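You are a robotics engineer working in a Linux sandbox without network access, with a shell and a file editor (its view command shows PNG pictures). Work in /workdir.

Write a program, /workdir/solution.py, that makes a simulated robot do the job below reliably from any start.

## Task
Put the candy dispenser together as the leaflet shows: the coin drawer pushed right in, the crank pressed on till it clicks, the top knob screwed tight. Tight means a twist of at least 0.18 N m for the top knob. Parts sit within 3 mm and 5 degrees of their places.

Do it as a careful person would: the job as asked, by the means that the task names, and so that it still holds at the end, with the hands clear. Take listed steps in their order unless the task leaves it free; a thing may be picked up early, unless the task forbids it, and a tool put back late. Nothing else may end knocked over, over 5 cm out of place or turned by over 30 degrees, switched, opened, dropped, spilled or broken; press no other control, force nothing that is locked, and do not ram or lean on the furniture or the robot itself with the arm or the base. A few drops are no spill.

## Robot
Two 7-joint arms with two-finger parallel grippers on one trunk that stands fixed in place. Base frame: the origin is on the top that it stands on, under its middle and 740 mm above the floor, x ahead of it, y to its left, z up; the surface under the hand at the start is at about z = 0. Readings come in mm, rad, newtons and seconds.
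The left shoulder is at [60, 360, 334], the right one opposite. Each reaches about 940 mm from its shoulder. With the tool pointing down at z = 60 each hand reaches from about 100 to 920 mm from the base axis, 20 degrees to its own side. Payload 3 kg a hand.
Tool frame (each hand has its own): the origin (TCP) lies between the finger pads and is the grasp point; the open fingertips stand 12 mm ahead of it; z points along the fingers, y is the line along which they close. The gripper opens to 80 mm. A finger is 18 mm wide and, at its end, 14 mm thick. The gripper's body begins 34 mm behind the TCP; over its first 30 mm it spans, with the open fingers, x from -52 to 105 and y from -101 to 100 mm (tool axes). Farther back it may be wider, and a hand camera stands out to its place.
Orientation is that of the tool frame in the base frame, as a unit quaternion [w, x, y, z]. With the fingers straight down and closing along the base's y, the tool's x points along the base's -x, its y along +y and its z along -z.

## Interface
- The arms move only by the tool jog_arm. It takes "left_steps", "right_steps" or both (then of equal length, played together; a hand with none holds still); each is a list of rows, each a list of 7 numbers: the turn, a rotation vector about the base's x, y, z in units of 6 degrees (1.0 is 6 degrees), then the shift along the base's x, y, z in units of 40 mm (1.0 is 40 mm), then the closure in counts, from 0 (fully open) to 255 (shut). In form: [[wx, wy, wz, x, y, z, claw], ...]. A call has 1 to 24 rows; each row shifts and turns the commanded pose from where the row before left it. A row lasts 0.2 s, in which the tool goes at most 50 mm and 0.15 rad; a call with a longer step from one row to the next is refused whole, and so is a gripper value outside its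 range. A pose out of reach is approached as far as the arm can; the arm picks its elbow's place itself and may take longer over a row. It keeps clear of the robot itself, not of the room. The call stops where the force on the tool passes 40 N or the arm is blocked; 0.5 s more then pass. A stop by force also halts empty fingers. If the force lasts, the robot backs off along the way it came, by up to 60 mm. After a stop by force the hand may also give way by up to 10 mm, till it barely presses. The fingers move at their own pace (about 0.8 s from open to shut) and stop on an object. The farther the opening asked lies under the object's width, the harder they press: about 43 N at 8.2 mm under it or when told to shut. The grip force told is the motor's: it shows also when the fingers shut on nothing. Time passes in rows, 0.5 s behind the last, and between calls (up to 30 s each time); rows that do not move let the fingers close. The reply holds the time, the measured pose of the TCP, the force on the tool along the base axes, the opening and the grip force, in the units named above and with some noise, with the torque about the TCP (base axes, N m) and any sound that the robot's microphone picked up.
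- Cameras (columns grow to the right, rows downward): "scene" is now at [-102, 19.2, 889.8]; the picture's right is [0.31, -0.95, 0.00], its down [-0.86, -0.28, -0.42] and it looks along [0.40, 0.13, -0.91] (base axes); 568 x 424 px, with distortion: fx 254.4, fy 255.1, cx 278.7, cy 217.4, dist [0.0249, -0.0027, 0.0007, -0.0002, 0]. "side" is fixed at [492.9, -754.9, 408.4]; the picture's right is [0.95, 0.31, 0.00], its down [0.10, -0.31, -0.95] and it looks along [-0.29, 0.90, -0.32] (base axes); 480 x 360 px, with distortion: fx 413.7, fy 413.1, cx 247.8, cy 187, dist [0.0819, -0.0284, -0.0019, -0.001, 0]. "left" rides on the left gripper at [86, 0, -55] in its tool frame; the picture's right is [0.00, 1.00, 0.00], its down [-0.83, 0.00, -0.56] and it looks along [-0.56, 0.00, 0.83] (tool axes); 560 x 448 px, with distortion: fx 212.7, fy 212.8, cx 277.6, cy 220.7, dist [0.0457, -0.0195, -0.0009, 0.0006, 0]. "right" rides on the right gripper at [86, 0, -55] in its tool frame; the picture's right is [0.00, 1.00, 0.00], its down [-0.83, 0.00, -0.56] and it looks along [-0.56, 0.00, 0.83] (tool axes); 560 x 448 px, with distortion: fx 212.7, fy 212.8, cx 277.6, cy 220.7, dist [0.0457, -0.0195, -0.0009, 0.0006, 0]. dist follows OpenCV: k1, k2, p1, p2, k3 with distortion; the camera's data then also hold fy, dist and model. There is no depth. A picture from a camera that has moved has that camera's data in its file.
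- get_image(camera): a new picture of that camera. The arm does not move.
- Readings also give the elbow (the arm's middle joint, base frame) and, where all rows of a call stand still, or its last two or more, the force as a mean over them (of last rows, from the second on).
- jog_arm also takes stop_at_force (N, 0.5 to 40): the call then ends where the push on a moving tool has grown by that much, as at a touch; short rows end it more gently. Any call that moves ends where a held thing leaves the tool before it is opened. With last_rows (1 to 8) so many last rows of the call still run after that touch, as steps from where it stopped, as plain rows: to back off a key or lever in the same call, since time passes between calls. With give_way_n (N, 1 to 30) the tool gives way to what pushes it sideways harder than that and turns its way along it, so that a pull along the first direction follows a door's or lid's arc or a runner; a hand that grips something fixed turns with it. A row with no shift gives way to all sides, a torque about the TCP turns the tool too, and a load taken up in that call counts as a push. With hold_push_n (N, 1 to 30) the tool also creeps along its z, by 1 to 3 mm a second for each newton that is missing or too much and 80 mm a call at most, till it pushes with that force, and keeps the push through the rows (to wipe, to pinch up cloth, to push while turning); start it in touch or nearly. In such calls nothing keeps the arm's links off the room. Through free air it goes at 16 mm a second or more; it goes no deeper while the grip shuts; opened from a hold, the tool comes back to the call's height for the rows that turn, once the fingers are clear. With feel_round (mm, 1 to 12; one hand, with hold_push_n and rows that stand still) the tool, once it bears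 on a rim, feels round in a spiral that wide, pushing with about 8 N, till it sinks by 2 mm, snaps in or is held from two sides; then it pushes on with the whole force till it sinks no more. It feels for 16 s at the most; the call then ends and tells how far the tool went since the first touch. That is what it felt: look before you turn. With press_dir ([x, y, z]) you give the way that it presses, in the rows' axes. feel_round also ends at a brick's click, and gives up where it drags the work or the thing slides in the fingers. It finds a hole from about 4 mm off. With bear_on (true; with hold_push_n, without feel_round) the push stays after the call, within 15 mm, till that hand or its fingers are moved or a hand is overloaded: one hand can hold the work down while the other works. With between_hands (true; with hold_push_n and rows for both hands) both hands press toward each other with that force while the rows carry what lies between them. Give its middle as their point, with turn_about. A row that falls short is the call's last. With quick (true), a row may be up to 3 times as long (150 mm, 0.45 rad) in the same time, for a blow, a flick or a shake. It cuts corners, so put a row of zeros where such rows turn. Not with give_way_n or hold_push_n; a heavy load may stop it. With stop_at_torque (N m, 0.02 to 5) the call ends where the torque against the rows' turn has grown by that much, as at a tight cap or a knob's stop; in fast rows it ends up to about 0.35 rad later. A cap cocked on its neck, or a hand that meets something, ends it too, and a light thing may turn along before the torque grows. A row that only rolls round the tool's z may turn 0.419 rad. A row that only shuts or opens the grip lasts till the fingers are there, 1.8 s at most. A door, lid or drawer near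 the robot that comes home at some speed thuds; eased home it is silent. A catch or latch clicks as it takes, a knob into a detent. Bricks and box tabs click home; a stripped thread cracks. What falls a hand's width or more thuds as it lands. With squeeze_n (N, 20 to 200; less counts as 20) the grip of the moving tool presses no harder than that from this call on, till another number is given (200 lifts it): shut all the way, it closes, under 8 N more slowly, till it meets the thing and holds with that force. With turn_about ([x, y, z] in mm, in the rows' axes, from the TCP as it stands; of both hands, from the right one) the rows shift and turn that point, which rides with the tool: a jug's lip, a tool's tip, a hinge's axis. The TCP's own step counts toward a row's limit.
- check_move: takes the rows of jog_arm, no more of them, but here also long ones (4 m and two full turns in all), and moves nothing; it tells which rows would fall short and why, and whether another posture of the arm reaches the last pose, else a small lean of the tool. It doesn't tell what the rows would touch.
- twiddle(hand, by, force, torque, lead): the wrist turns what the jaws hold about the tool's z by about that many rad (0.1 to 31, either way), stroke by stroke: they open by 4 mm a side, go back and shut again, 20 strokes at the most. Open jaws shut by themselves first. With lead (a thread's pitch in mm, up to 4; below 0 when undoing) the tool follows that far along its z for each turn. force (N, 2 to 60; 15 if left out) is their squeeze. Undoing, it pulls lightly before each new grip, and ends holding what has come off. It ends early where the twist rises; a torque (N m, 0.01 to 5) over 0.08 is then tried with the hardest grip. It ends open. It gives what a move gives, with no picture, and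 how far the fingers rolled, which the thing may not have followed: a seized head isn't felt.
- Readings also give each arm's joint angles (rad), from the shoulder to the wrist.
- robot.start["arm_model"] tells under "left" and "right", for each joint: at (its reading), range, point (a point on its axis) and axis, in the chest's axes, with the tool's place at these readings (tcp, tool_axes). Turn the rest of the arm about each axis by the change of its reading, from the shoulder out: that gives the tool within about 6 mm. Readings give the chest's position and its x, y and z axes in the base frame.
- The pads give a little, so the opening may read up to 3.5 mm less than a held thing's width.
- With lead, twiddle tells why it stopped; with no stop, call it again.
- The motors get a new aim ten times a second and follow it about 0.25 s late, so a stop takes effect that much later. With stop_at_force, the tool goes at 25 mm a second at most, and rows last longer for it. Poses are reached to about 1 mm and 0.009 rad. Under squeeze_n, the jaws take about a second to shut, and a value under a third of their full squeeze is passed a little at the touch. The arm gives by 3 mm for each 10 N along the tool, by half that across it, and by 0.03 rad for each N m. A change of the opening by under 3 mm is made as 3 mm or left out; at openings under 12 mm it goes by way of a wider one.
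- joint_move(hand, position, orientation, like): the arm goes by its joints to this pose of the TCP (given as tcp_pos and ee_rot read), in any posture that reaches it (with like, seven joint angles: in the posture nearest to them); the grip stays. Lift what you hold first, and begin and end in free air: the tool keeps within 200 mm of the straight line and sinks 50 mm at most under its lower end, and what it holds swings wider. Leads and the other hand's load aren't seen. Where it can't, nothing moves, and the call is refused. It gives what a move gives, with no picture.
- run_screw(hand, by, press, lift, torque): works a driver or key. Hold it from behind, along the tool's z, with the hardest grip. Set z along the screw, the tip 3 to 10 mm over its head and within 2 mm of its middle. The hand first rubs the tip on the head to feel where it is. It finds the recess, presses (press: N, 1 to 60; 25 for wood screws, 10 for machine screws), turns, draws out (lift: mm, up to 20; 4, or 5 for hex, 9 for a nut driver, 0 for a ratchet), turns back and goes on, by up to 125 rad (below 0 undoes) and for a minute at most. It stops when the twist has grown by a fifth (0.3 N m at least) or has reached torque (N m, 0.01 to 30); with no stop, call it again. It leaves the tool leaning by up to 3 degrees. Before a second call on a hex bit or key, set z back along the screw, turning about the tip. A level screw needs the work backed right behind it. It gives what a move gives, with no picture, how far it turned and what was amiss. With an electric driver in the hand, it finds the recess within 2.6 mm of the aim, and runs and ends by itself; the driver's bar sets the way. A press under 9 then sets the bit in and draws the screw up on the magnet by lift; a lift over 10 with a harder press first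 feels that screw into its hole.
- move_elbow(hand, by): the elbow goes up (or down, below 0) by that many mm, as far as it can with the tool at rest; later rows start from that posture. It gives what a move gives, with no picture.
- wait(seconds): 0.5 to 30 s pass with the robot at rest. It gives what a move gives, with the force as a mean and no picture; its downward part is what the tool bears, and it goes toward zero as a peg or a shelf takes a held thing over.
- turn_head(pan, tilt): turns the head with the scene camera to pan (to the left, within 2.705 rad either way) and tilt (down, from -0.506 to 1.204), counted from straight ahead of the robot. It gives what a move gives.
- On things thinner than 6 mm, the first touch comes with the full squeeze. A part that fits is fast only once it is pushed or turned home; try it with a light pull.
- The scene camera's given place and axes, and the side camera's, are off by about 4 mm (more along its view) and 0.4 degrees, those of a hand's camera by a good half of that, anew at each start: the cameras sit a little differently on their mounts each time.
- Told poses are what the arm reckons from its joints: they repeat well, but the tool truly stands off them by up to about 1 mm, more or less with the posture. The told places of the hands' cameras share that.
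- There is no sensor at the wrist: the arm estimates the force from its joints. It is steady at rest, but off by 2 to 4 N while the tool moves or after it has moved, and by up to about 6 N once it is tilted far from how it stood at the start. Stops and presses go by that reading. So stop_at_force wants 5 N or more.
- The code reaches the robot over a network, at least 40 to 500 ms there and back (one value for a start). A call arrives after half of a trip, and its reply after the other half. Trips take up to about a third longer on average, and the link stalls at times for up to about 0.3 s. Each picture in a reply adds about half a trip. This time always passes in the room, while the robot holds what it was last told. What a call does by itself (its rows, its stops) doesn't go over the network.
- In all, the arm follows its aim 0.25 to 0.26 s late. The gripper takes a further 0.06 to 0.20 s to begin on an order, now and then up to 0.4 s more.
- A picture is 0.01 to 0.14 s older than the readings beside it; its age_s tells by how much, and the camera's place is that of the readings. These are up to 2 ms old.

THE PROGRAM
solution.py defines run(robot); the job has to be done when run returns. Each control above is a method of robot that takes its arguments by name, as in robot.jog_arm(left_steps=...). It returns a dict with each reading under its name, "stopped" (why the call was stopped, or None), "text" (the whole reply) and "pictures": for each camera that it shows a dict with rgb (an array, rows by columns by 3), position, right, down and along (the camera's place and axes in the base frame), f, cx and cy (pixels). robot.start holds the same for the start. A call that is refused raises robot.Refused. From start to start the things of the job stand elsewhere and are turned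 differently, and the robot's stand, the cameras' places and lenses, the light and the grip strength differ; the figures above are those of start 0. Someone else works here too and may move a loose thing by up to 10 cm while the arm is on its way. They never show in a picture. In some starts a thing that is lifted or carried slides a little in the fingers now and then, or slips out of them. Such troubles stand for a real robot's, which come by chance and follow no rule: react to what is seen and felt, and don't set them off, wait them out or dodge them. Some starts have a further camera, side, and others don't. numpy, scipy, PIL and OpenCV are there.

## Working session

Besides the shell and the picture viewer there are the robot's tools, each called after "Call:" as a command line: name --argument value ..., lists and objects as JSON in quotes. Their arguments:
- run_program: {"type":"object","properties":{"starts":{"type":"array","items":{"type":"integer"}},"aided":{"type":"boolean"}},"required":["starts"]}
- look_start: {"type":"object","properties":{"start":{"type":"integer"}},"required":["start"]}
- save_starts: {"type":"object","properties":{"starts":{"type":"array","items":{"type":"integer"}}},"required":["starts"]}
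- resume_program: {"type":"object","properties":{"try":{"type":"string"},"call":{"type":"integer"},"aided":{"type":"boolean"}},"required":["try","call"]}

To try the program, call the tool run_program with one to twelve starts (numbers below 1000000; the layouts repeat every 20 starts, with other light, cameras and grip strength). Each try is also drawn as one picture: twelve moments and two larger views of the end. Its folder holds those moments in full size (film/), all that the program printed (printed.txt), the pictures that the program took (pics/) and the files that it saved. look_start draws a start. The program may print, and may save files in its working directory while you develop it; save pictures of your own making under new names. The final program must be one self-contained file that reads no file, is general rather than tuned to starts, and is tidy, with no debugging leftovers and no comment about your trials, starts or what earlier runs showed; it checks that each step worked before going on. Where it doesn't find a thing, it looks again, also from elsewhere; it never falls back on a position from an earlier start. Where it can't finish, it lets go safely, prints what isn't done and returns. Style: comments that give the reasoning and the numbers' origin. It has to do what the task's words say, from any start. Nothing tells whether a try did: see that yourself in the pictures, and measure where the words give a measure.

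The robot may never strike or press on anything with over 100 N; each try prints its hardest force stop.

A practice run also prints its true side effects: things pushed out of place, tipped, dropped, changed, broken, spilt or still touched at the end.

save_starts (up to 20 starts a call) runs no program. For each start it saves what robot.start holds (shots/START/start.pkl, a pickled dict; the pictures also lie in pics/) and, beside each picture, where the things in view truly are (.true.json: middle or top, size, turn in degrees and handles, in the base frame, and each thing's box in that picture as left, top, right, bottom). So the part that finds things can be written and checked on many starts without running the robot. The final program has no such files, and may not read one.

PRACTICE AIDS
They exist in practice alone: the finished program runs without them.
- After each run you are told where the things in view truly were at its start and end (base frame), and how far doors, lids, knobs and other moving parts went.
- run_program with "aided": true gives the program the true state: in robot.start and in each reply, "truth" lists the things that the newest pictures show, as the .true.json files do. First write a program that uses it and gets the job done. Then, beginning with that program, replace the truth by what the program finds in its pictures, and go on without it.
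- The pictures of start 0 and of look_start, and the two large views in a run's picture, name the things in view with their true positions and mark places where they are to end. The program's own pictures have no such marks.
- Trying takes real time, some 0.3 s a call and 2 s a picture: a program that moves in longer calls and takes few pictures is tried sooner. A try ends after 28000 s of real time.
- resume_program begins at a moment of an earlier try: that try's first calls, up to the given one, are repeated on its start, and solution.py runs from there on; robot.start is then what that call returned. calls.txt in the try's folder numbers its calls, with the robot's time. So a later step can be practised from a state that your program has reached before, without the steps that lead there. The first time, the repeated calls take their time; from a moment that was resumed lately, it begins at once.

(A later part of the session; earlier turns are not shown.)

View /tmp/a.png

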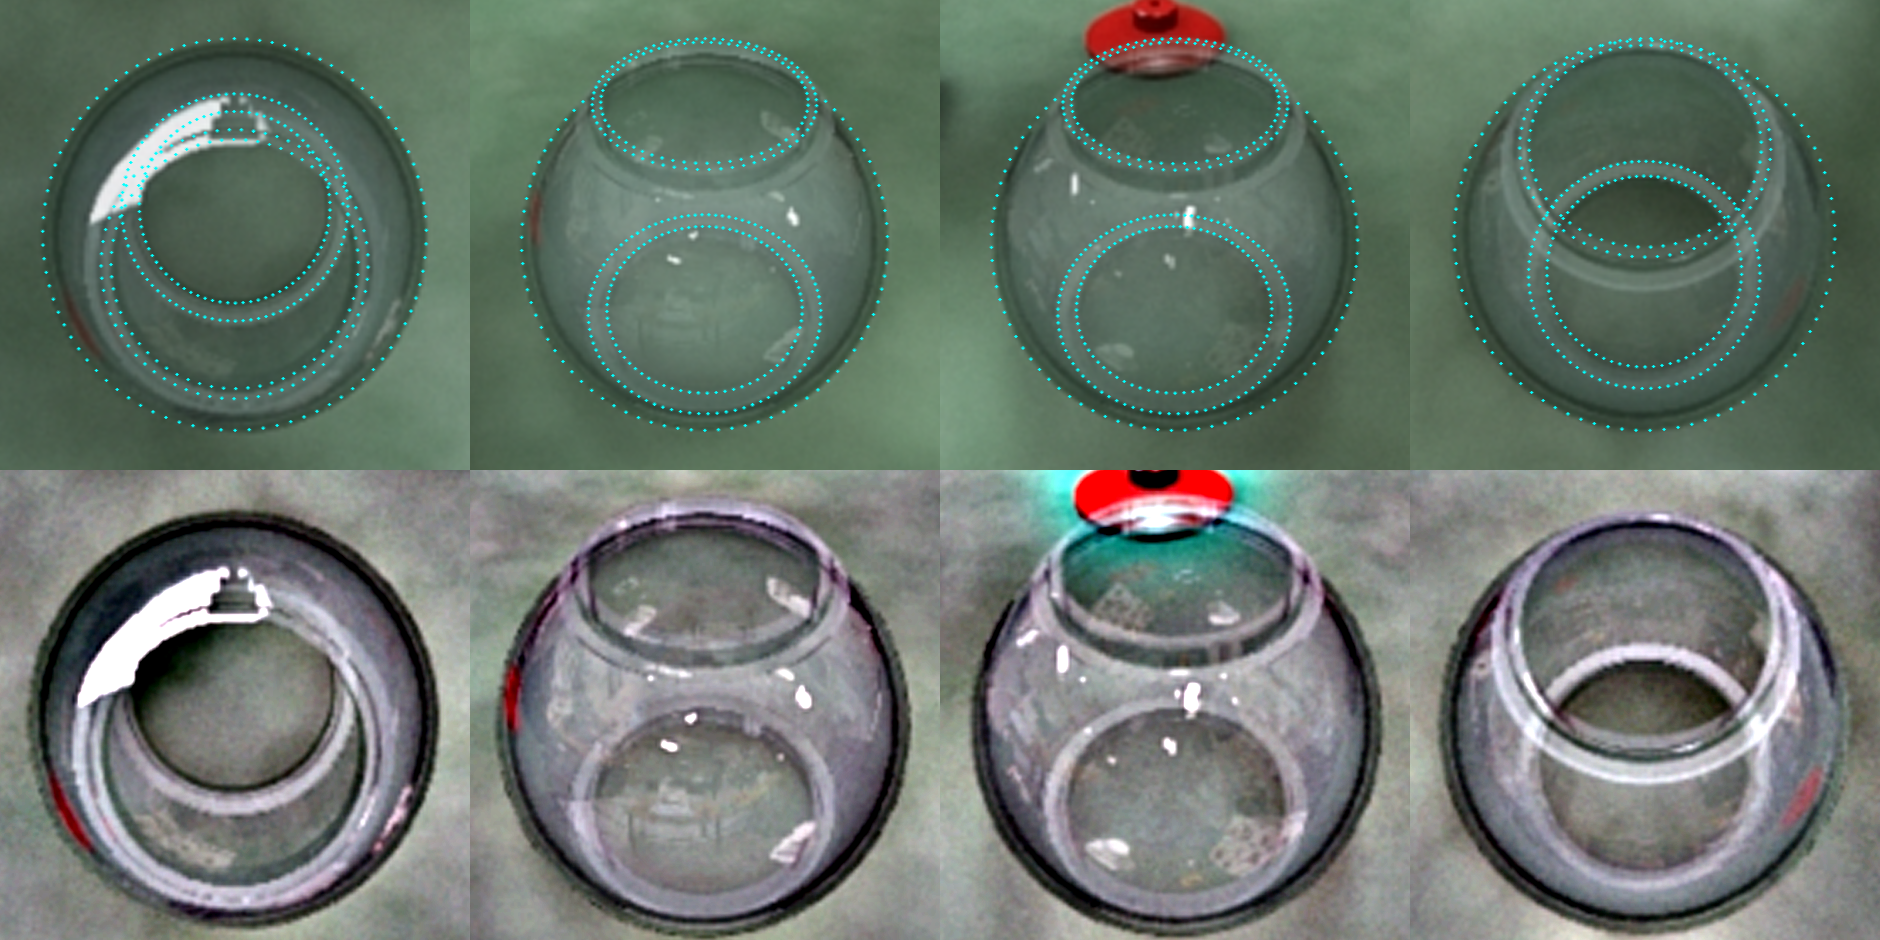

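View /tmp/b.png

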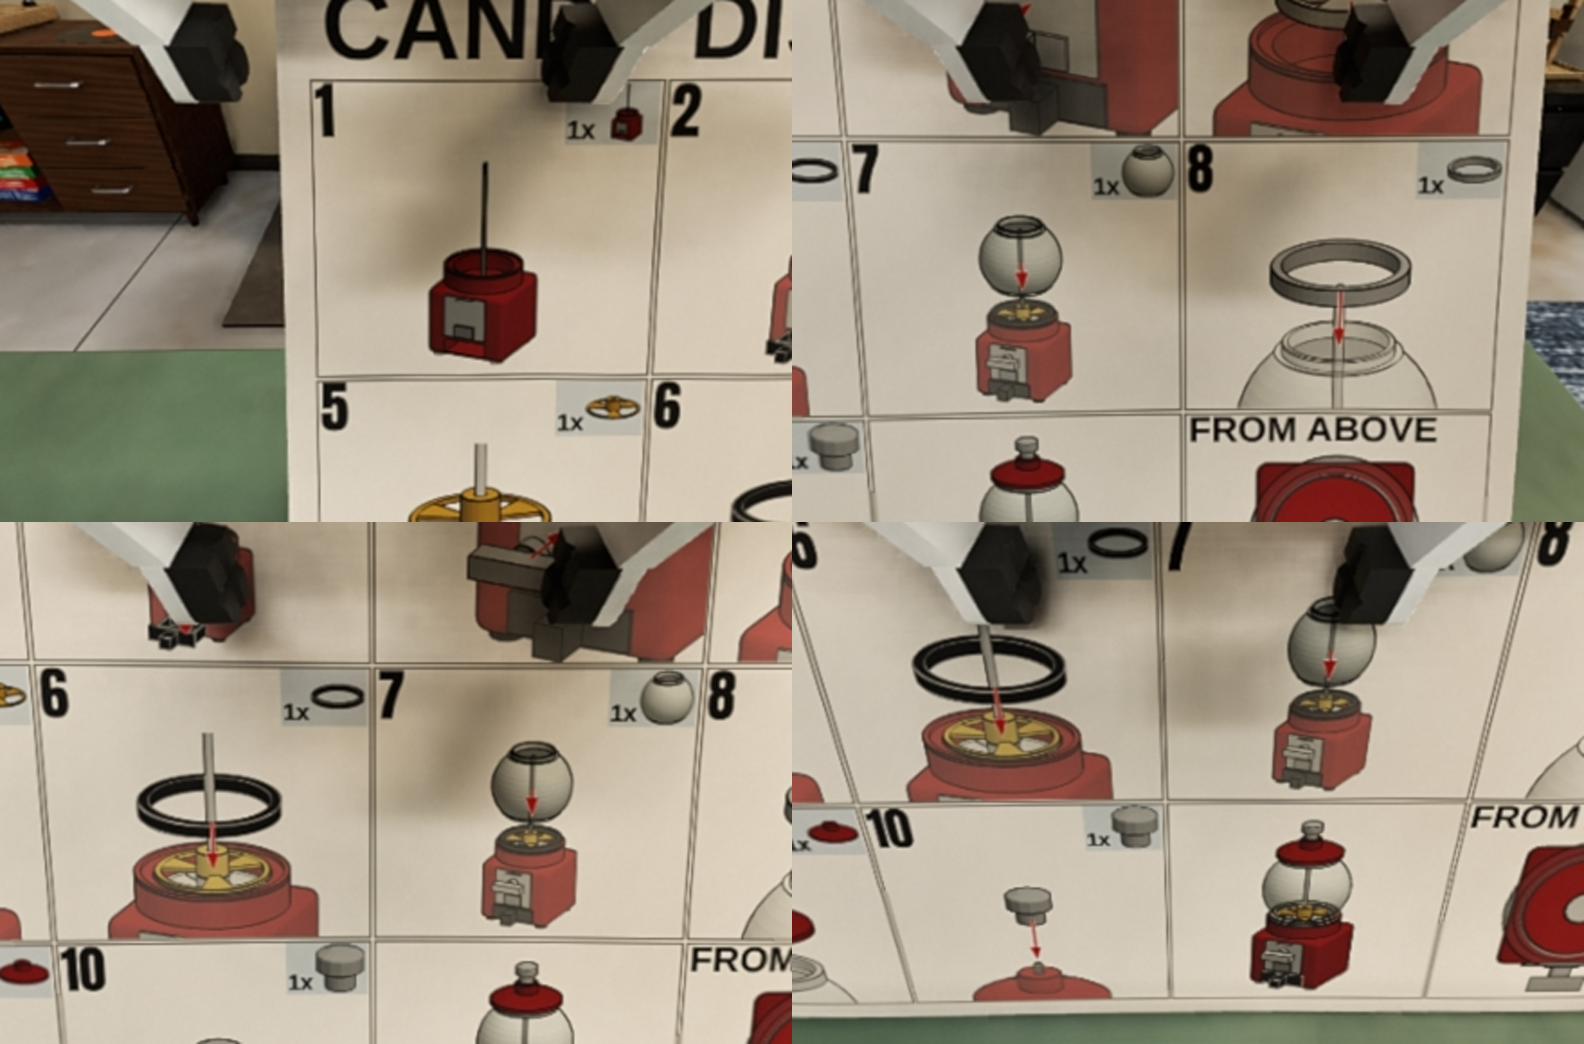

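```bash
cd /workdir && ls -la . src dev runs | head -120
```

```text
.:
total 80
drwxr-xr-x  8 agent agent  4096 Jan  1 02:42 .
drwxr-xr-x 22 root  root   4096 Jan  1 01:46 ..
drwxr-xr-x  2 agent agent  4096 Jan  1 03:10 dev
drwxr-xr-x  2 agent agent  4096 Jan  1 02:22 pics
drwxr-xr-x 15 agent agent  4096 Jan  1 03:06 runs
drwxr-xr-x 62 agent agent  4096 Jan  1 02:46 shots
-rw-r--r--  1 agent agent 45030 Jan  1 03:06 solution.py
drwxr-xr-x  2 agent agent  4096 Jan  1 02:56 src
drwxr-xr-x  3 agent agent  4096 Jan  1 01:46 start0

dev:
total 100
drwxr-xr-x 2 agent agent 4096 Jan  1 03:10 .
drwxr-xr-x 8 agent agent 4096 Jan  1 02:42 ..
-rw-r--r-- 1 agent agent 2705 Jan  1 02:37 ba.py
-rw-r--r-- 1 agent agent  272 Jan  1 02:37 ba0.npy
-rw-r--r-- 1 agent agent  272 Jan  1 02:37 ba1.npy
-rw-r--r-- 1 agent agent  657 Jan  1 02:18 e1.py
-rw-r--r-- 1 agent agent 2311 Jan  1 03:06 e10.py
-rw-r--r-- 1 agent agent 1731 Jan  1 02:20 e2.py
-rw-r--r-- 1 agent agent 1329 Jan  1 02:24 e3.py
-rw-r--r-- 1 agent agent 2705 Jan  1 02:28 e4.py
-rw-r--r-- 1 agent agent  743 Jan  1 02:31 e5.py
-rw-r--r-- 1 agent agent 1124 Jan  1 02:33 e6.py
-rw-r--r-- 1 agent agent 1224 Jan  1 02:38 e7.py
-rw-r--r-- 1 agent agent 1989 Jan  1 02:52 e8.py
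-rw-r--r-- 1 agent agent 2104 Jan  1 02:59 e9.py
-rw-r--r-- 1 agent agent 1388 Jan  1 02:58 fake.py
-rw-r--r-- 1 agent agent 1820 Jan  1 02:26 geo.py
-rw-r--r-- 1 agent agent 1643 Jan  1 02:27 kin.py
-rw-r--r-- 1 agent agent  256 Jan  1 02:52 lay.py
-rw-r--r-- 1 agent agent 7269 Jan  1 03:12 models.py
-rw-r--r-- 1 agent agent  745 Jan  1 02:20 mont.py
-rw-r--r-- 1 agent agent 3403 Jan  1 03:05 rig0.py
-rw-r--r-- 1 agent agent 2586 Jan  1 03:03 vis.py
-rw-r--r-- 1 agent agent 2461 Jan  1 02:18 xlib.py

runs:
total 60
drwxr-xr-x 15 agent agent 4096 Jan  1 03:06 .
drwxr-xr-x  8 agent agent 4096 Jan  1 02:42 ..
drwxr-xr-x  3 agent agent 4096 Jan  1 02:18 002_start1
drwxr-xr-x  4 agent agent 4096 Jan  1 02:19 003_start2
drwxr-xr-x  4 agent agent 4096 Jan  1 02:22 004_start2
drwxr-xr-x  4 agent agent 4096 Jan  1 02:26 005_start4
drwxr-xr-x  4 agent agent 4096 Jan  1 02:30 006_start6
drwxr-xr-x  4 agent agent 4096 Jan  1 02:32 007_start6
drwxr-xr-x  4 agent agent 4096 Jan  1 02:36 008_start3
drwxr-xr-x  4 agent agent 4096 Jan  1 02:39 009_start6
drwxr-xr-x  4 agent agent 4096 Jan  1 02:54 012_start4
drwxr-xr-x  4 agent agent 4096 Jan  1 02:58 013_start18
drwxr-xr-x  4 agent agent 4096 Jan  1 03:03 014_start18
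drwxr-xr-x  4 agent agent 4096 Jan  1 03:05 015_start4
drwxr-xr-x  4 agent agent 4096 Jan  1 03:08 016_start24

src:
total 52
drwxr-xr-x 2 agent agent  4096 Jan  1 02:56 .
drwxr-xr-x 8 agent agent  4096 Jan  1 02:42 ..
-rw-r--r-- 1 agent agent  2879 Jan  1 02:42 10_basics.py
-rw-r--r-- 1 agent agent 15983 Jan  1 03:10 20_edges.py
-rw-r--r-- 1 agent agent  7661 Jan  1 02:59 30_arms.py
-rw-r--r-- 1 agent agent 14106 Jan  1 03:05 40_motion.py
```

```bash
cd /workdir && cat src/10_basics.py src/20_edges.py
```

```text
import math

import cv2
import numpy as np
from scipy.spatial.transform import Rotation

# Lengths are in mm, angles in rad, forces in N. A pose is a 4 x 4 matrix.

DEG = math.pi / 180
UP = np.array([0.0, 0.0, 1.0])
HANDS = ("left", "right")


class Trouble(Exception):
    """A step did not work. The caller tries again, or gives up safely."""


def turn(vector):
    return Rotation.from_rotvec(vector).as_matrix()


def turn_vector(matrix):
    return Rotation.from_matrix(matrix).as_rotvec()


def spin(angle):
    """The turn about z."""
    return turn([0.0, 0.0, angle])


def pose(position=(0.0, 0.0, 0.0), rotation=None):
    result = np.eye(4)
    result[:3, 3] = position
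    if rotation is not None:
        result[:3, :3] = rotation
    return result


def inverse(frame):
    return pose(-frame[:3, :3].T @ frame[:3, 3], frame[:3, :3].T)


def carry(frame, points):
    """Points given in `frame`, expressed in the frame that `frame` is given in."""
    return np.asarray(points, float) @ frame[:3, :3].T + frame[:3, 3]


def shifted(frame, shift):
    """The same orientation, moved by `shift` along the outer axes."""
    return pose(frame[:3, 3] + shift, frame[:3, :3])


def nudged(frame, change):
    """Moved by change[:3] and turned by change[3:], both along its own axes."""
    return frame @ pose(change[:3], turn(change[3:]))


def between(start, end, share):
    """A pose on the straight way from `start` to `end`."""
    swing = turn_vector(end[:3, :3] @ start[:3, :3].T)
    return pose(start[:3, 3] + share * (end[:3, 3] - start[:3, 3]), turn(share * swing) @ start[:3, :3])


def apart(first, second):
    """The distance and the angle between two poses."""
    return (float(np.linalg.norm(first[:3, 3] - second[:3, 3])),
            float(np.linalg.norm(turn_vector(first[:3, :3].T @ second[:3, :3]))))


def unit(vectors):
    vectors = np.asarray(vectors, float)
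    return vectors / np.maximum(np.linalg.norm(vectors, axis=-1, keepdims=True), 1e-9)


def level(angle):
    """The level unit vector with that bearing."""
    return np.array([math.cos(angle), math.sin(angle), 0.0])


def bearing(vector):
    return math.atan2(vector[1], vector[0])


def wrap(angle, period=2 * math.pi):
    return (angle + period / 2) % period - period / 2


def tilt_of(frame):
    """How far the frame's z leans from upright."""
    return math.acos(max(-1.0, min(1.0, frame[2, 2])))


def tool_pose(position, heading, lean=0.0):
    """A tool pose with the camera's side towards `heading` and the jaws closing level.

    With lean 0 the fingers point down. A positive lean swings them towards the
    camera's side, which raises the camera till it looks down on them from above;
    a negative one lowers the camera till it looks at them from behind.
    """
    return pose(position, spin(heading) @ turn([0.0, -lean, 0.0]) @ np.diag([1.0, -1.0, -1.0]))


# ---------------------------------------------------------------------------
# Measuring in pictures: a model's edges are laid on the picture and pulled onto it
# ---------------------------------------------------------------------------

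# How red, green and blue change from the inner side of an edge to its outer side.
DARK = (0.33, 0.34, 0.33)      # a dark thing on lighter ground
LIGHT = (-0.33, -0.34, -0.33)
RED = (-0.5, 0.5, 0.0)
YELLOW = (-0.4, -0.1, 0.5)
METAL = (-0.9, 0.8, -0.2)      # a face that mirrors the room, beside the green of the table
ANY = (0.0, 0.0, 0.0)          # a change of any kind


class Edges:
    """Sample points on a thing's edges, in its own frame.

    `out` points from the inner side across the edge. `faces` holds the normals
    of the two faces that meet there. An outline edge counts only where just one
    of them is turned to the camera, a crease wherever one is.
    """

    FIELDS = ("point", "along", "out", "colour", "faces", "crease")

    def __init__(self, point, along, out, colour, faces, crease):
        count = len(point)
        self.point = np.asarray(point, float)
        self.along, self.out, self.colour = (
            np.broadcast_to(np.asarray(item, float), (count, 3)) for item in (along, out, colour))
        self.faces = np.broadcast_to(np.asarray(faces, float), (count, 2, 3))
        self.crease = np.broadcast_to(crease, (count,))

    def __add__(self, other):
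        return Edges(*(np.concatenate([getattr(self, name), getattr(other, name)]) for name in self.FIELDS))

    def only(self, keep):
        return Edges(*(getattr(self, name)[keep] for name in self.FIELDS))

    def placed(self, frame):
        rotation = frame[:3, :3].T
        return Edges(carry(frame, self.point), self.along @ rotation, self.out @ rotation,
                     self.colour, self.faces @ rotation, self.crease)

    def facing(self, eye):
        """Those that show from `eye`; outline edges get the `out` that leaves the thing."""
        lit = np.einsum("nfk,nk->nf", self.faces, eye - self.point) > 0
        outline = lit[:, 0] != lit[:, 1]
        out = np.where(self.crease[:, None], self.out, self.faces.sum(1))
        edges = Edges(self.point, self.along, out, self.colour, self.faces, self.crease)
        return edges.only(np.where(self.crease, lit.any(1), outline))


def join(parts):
    parts = list(parts)
    return sum(parts[1:], parts[0])


def line(start, end, face, out, colour, crease=True, step=2.0):
    """A straight edge of the face with normal `face`, whose neighbour has the normal `out`."""
    start, end = np.asarray(start, float), np.asarray(end, float)
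    count = max(2, round(np.linalg.norm(end - start) / step))
    share = (np.arange(count)[:, None] + 0.5) / count
    faces = (face, face) if crease else (face, out)
    return Edges(start + share * (end - start), unit(end - start), out, colour, faces, crease)


def circle(radius, z, colour, crease=True, inner=False, top=True, span=(0.0, 2 * math.pi), step=3.0):
    """The rim of a level face round the z axis; `inner` if the face lies outside it."""
    count = max(round((span[1] - span[0]) * radius / step), round((span[1] - span[0]) * 2.5), 2)
    angle = span[0] + (span[1] - span[0]) * (np.arange(count) + 0.5) / count
    radial = np.stack([np.cos(angle), np.sin(angle), 0 * angle], 1)
    out = -radial if inner else radial
    face = np.broadcast_to(UP if top else -UP, out.shape)
    return Edges(radius * radial + z * UP, np.cross(UP, radial), out, colour,
                 np.stack([face, face if crease else out], 1), crease)


def box_outline(low, high, colour, trim=1.0):
    """The twelve edges of a box, as outline edges, without their last `trim` mm."""
    axes, bounds, parts = np.eye(3), np.array([low, high], float), []
    for k in range(3):
        i, j = (k + 1) % 3, (k + 2) % 3
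        for a in (0, 1):
            for b in (0, 1):
                foot = axes[i] * bounds[a, i] + axes[j] * bounds[b, j]
                parts.append(line(foot + axes[k] * (low[k] + trim), foot + axes[k] * (high[k] - trim),
                                  axes[i] * (2 * a - 1), axes[j] * (2 * b - 1), colour, crease=False))
    return join(parts)


def swell(edges, eye, radius):
    """The outline that shows once these outline edges are rounded with that radius."""
    normal = unit(np.cross(edges.along, eye - edges.point))
    normal *= np.where((normal * edges.out).sum(1) < 0, -1.0, 1.0)[:, None]
    return Edges(edges.point + radius * normal, edges.along, normal, edges.colour, edges.faces, edges.crease)


def rounded_box(low, high, radius, eye, colour):
    core = box_outline(np.array(low) + radius, np.array(high) - radius, colour, trim=0.0)
    return swell(core.facing(eye), eye, radius)


def shaft(start, end, radius, eye, colour, step=2.0):
    """The two sides of a cylinder."""
    across = unit(np.cross(np.subtract(end, start), eye - start))
    return join(swell(line(start, end, across, side * across, colour, step=step), eye, radius) for side in (-1, 1))


def panel(corners, face, colour, step=2.0):
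    """The border of a convex flat patch, without the last millimetre at its corners."""
    corners, parts = np.array(corners, float), []
    for start, end in zip(corners, np.roll(corners, -1, 0)):
        along = unit(end - start)
        out = np.cross(along, face)
        out *= np.sign(out @ (start - corners.mean(0)))
        parts.append(line(start + along, end - along, face, out, colour, step=step))
    return join(parts)


def behind_box(points, eye, low, high):
    """Which of the points a box hides from `eye`."""
    way = eye - points
    way = np.where(np.abs(way) < 1e-9, 1e-9, way)
    first, second = (np.asarray(low) - points) / way, (np.asarray(high) - points) / way
    enter, leave = np.minimum(first, second).max(1), np.maximum(first, second).min(1)
    return (enter < leave) & (leave > 0.01) & (enter < 1)


def behind_drum(points, eye, radius, bottom, top):
    """Which of the points an upright cylinder round the z axis hides from `eye`."""
    way = eye - points
    rise = np.where(np.abs(way[:, 2]) < 1e-9, 1e-9, way[:, 2])
    ends = np.stack([(bottom - points[:, 2]) / rise, (top - points[:, 2]) / rise])
    enter, leave = np.maximum(ends.min(0), 0.01), np.minimum(ends.max(0), 1.0)
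    nearest = -(points[:, :2] * way[:, :2]).sum(1) / np.maximum((way[:, :2] ** 2).sum(1), 1e-9)
    share = np.clip(nearest, enter, leave)
    return (enter < leave) & (np.linalg.norm(points[:, :2] + share[:, None] * way[:, :2], axis=1) < radius)


class View:
    """A picture with its lens and the pose of its camera (x right, y down, z ahead)."""

    def __init__(self, picture, camera, tool=None, gap=None):
        self.rgb = picture["rgb"]
        self.smooth = cv2.GaussianBlur(self.rgb.astype(np.float32), (0, 0), 0.6)
        self.focal = np.array([picture["f"], picture.get("fy", picture["f"])])
        self.centre = np.array([picture["cx"], picture["cy"]])
        self.dist = np.array(picture.get("dist", [0.0] * 5), float)
        self.camera, self.tool, self.gap = camera, tool, gap
        self.blocked = []   # further things in the way: functions of (points, eye)

    @property
    def eye(self):
        return self.camera[:3, 3]

    def pixels(self, points):
        """Where the points show; far outside the picture for those beside or behind the camera."""
        local = (np.asarray(points, float) - self.eye) @ self.camera[:3, :3]
        depth = np.maximum(local[..., 2], 1e-3)
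        x, y = local[..., 0] / depth, local[..., 1] / depth
        square = np.minimum(x * x + y * y, 3.2)   # the lens's polynomial holds only to the corners
        k1, k2, p1, p2, k3 = self.dist
        gain = 1 + square * (k1 + square * (k2 + square * k3))
        flat = np.stack([x * gain + 2 * p1 * x * y + p2 * (square + 2 * x * x),
                         y * gain + p1 * (square + 2 * y * y) + 2 * p2 * x * y], -1)
        return np.clip(flat * self.focal + self.centre, -2e4, 2e4)

    def inside(self, pixels, border=3):
        height, width = self.rgb.shape[:2]
        return ((pixels >= border) & (pixels < [width - border, height - border])).all(-1)

    def sample(self, pixels, image=None):
        grid = np.asarray(pixels, np.float32)
        return cv2.remap(self.smooth if image is None else image, grid[..., 0], grid[..., 1],
                         cv2.INTER_LINEAR, borderMode=cv2.BORDER_REPLICATE)

    def hidden(self, points, margin=1.0):
        """Which of the points lie behind the camera's own hand or another known thing."""
        result = np.zeros(len(points), bool)
        if self.tool is not None:
            to_tool = inverse(self.tool)
            local, eye = carry(to_tool, points), carry(to_tool, self.eye)
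            for low, high in hand_boxes(self.gap):
                result |= behind_box(local, eye, low - margin, high + margin)
        for blocks in self.blocked:
            result |= blocks(points, self.eye)
        return result

    def normals(self, edges):
        """The pixels of the edge points, and the unit vectors across the edges there, outwards."""
        pixels = self.pixels(edges.point)
        along = unit(self.pixels(edges.point + 0.1 * edges.along) - pixels)
        across = np.stack([along[:, 1], -along[:, 0]], 1)
        outward = ((self.pixels(edges.point + 0.1 * edges.out) - pixels) * across).sum(1)
        return pixels, across * np.where(outward < 0, -1.0, 1.0)[:, None]

    def find_edges(self, pixels, across, colour, reach):
        """For each point, how many pixels off the edge lies (within `reach`), and its contrast."""
        steps = np.arange(-reach - 1.0, reach + 1.01, 0.5)
        along = across[:, ::-1] * [1.0, -1.0]
        grid = pixels[:, None] + steps[None, :, None] * across[:, None]
        profile = sum(self.sample(grid + side * along[:, None]) for side in (-1.0, 0.0, 1.0)) / 3
        slope = profile[:, 2:] - profile[:, :-2]
        strength = np.where(colour.any(1)[:, None], np.einsum("nsk,nk->ns", slope, colour),
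                            np.linalg.norm(slope, axis=2) / math.sqrt(3))
        middle = strength[:, 1:-1]
        peak = (middle >= strength[:, :-2]) & (middle >= strength[:, 2:])
        # Of two edges of like contrast, the nearer one is taken.
        best = np.argmax(np.where(peak, middle, 0.0) * (1 - 0.5 * (steps[2:-2] / reach) ** 2), 1)
        rows = np.arange(len(pixels))
        before, top, after = (strength[rows, best + k] for k in range(3))
        vertex = 0.25 * (before - after) / np.minimum(before - 2 * top + after, -1e-6)
        return steps[best + 2] + np.clip(vertex, -0.5, 0.5), np.where(peak[rows, best], np.maximum(top, 0), 0.0)


class Fit:
    """A fitted pose. `support` is the share of the edge points in view that lie on an edge."""

    def __init__(self, frame, support, count):
        self.frame, self.support, self.count = frame, support, count


def fit(views, shape, guess, spread, reach=(6, 4, 2.5, 1.5, 1.5), faint=6.0, own_hand=True):
    """The pose near `guess` at which the edges of `shape` lie best on those in the views.

    shape(eye) gives the edges that show from a point of the thing's own frame.
    `spread` is how far the guess may be off: three shifts and three turns along its
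    own axes, 0 for what is known. `reach` is the width of the search in each round,
    in pixels, and `faint` the contrast below which an edge counts for less.
    """
    spread = np.maximum(np.asarray(spread, float), 1e-6)
    change, support, count = np.zeros(6), 0.0, 0
    for width in reach:
        frame = nudged(guess, change)
        slopes, offsets, trust = [], [], []
        for view in views:
            local = shape(carry(inverse(frame), view.eye))
            edges = local.placed(frame)
            keep = view.inside(view.pixels(edges.point))
            if own_hand:
                keep &= ~view.hidden(edges.point)
            if not keep.any():
                continue
            local, edges = local.only(keep), edges.only(keep)
            pixels, across = view.normals(edges)
            offset, contrast = view.find_edges(pixels, across, edges.colour, width)
            moves = [view.pixels(carry(nudged(guess, change + 1e-3 * step), local.point)) - pixels
                     for step in np.eye(6)]
            slopes.append(np.stack([(move * across).sum(1) / 1e-3 for move in moves], 1))
            offsets.append(offset)
            trust.append(np.minimum(contrast / faint, 1.0) ** 2)
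        if not slopes:
            return Fit(frame, 0.0, 0)
        slopes, offsets, trust = np.concatenate(slopes), np.concatenate(offsets), np.concatenate(trust)
        step = np.zeros(6)
        for scale in np.geomspace(width, max(width / 5, 0.35), 6):
            # Neighbouring points share their errors, so each counts as good to a pixel only.
            weight = trust / (1 + ((offsets - slopes @ step) / scale) ** 2) ** 2
            step = np.linalg.solve((slopes.T * weight) @ slopes + np.diag(spread ** -2.0),
                                   (slopes.T * weight) @ offsets - change / spread ** 2)
        change += step
        support = float(np.mean(trust * (np.abs(offsets - slopes @ step) < 0.8)))
        count = len(offsets)
    return Fit(nudged(guess, change), support, count)


# ---------------------------------------------------------------------------
# The hand's own shape, and where its camera truly sits
# ---------------------------------------------------------------------------

# The hand camera in the tool frame, as the robot tells it on average.
MOUNT = pose([85.6, 0.0, -54.6], np.array([[0.0, -0.8273, -0.5618], [1.0, 0.0, 0.0], [0.0, -0.5618, 0.8273]]))


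def hand_boxes(gap):
    """The body and the fingers as they show to the hand's camera: boxes in the tool frame."""
    boxes = [(np.array([-21.0, -102.0, -100.0]), np.array([21.0, 102.0, -34.0]))]
    for inner, outer, back, front in ((0.0, 15.0, -6.0, 10.5), (8.0, 21.0, -14.0, -6.0), (12.0, 27.0, -34.0, -14.0)):
        for side in (-1, 1):
            near, far = sorted((side * (gap / 2 + inner), side * (gap / 2 + outer)))
            boxes.append((np.array([-9.0, near, back]), np.array([9.0, far, front])))
    return boxes


def finger_edges(gap):
    """The edges of both fingers that face the camera, as measured in pictures of the hand."""
    parts = []
    for side in (-1, 1):
        def edge(start, end, out, colour, step):
            start, end = ((x, side * (gap / 2 + y), z) for x, y, z in (start, end))
            return line(start, end, (1.0, 0.0, 0.0), unit([out[0], side * out[1], out[2]]), colour, step=step)

        parts += [
            edge((8.8, 9.5, -3.9), (8.8, 9.5, 8.6), (0, 1, 0), DARK, 0.5),       # black pad against white finger
            edge((8.8, 14.6, -3.9), (8.8, 14.6, 8.6), (0, 1, 0), ANY, 1.0),      # the finger's outer side
            edge((8.8, 2.0, 10.03), (8.8, 8.0, 10.03), (0, 0, 1), DARK, 0.5),    # the pad's end
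            edge((8.8, 10.5, 10.14), (8.8, 13.5, 10.14), (0, 0, 1), ANY, 0.5),   # the finger's end
            edge((7.5, 8.49, -5.03), (-7.5, 8.49, -5.03), (0, 1, -1), DARK, 0.7),   # the pad's back
            edge((9.0, 16.9, -6.94), (10.3, 24.84, -20.89), (0, 1, 1), ANY, 1.0),   # the slant above it
            edge((10.5, 25.42, -23.44), (10.5, 25.42, -29.44), (0, 1, 0), ANY, 1.0),
        ]
    return join(parts)


def true_mount(picture, gap):
    """The camera's pose in the tool frame, from where the open fingers show in its picture.

    The told mount is off by a few mm, which is more than the parts' play.
    """
    view, edges = View(picture, MOUNT), finger_edges(gap)
    fits = [fit([view], lambda eye: edges, pose([0.0, y, z]), [2, 2, 2, 0.004, 0.004, 0.004], faint=15.0)
            for y in (-2.5, 0.0, 2.5) for z in (-2.5, 0.0, 2.5)]
    best = max(fits, key=lambda found: found.support)
    return Fit(inverse(best.frame) @ MOUNT, best.support, best.count)
```

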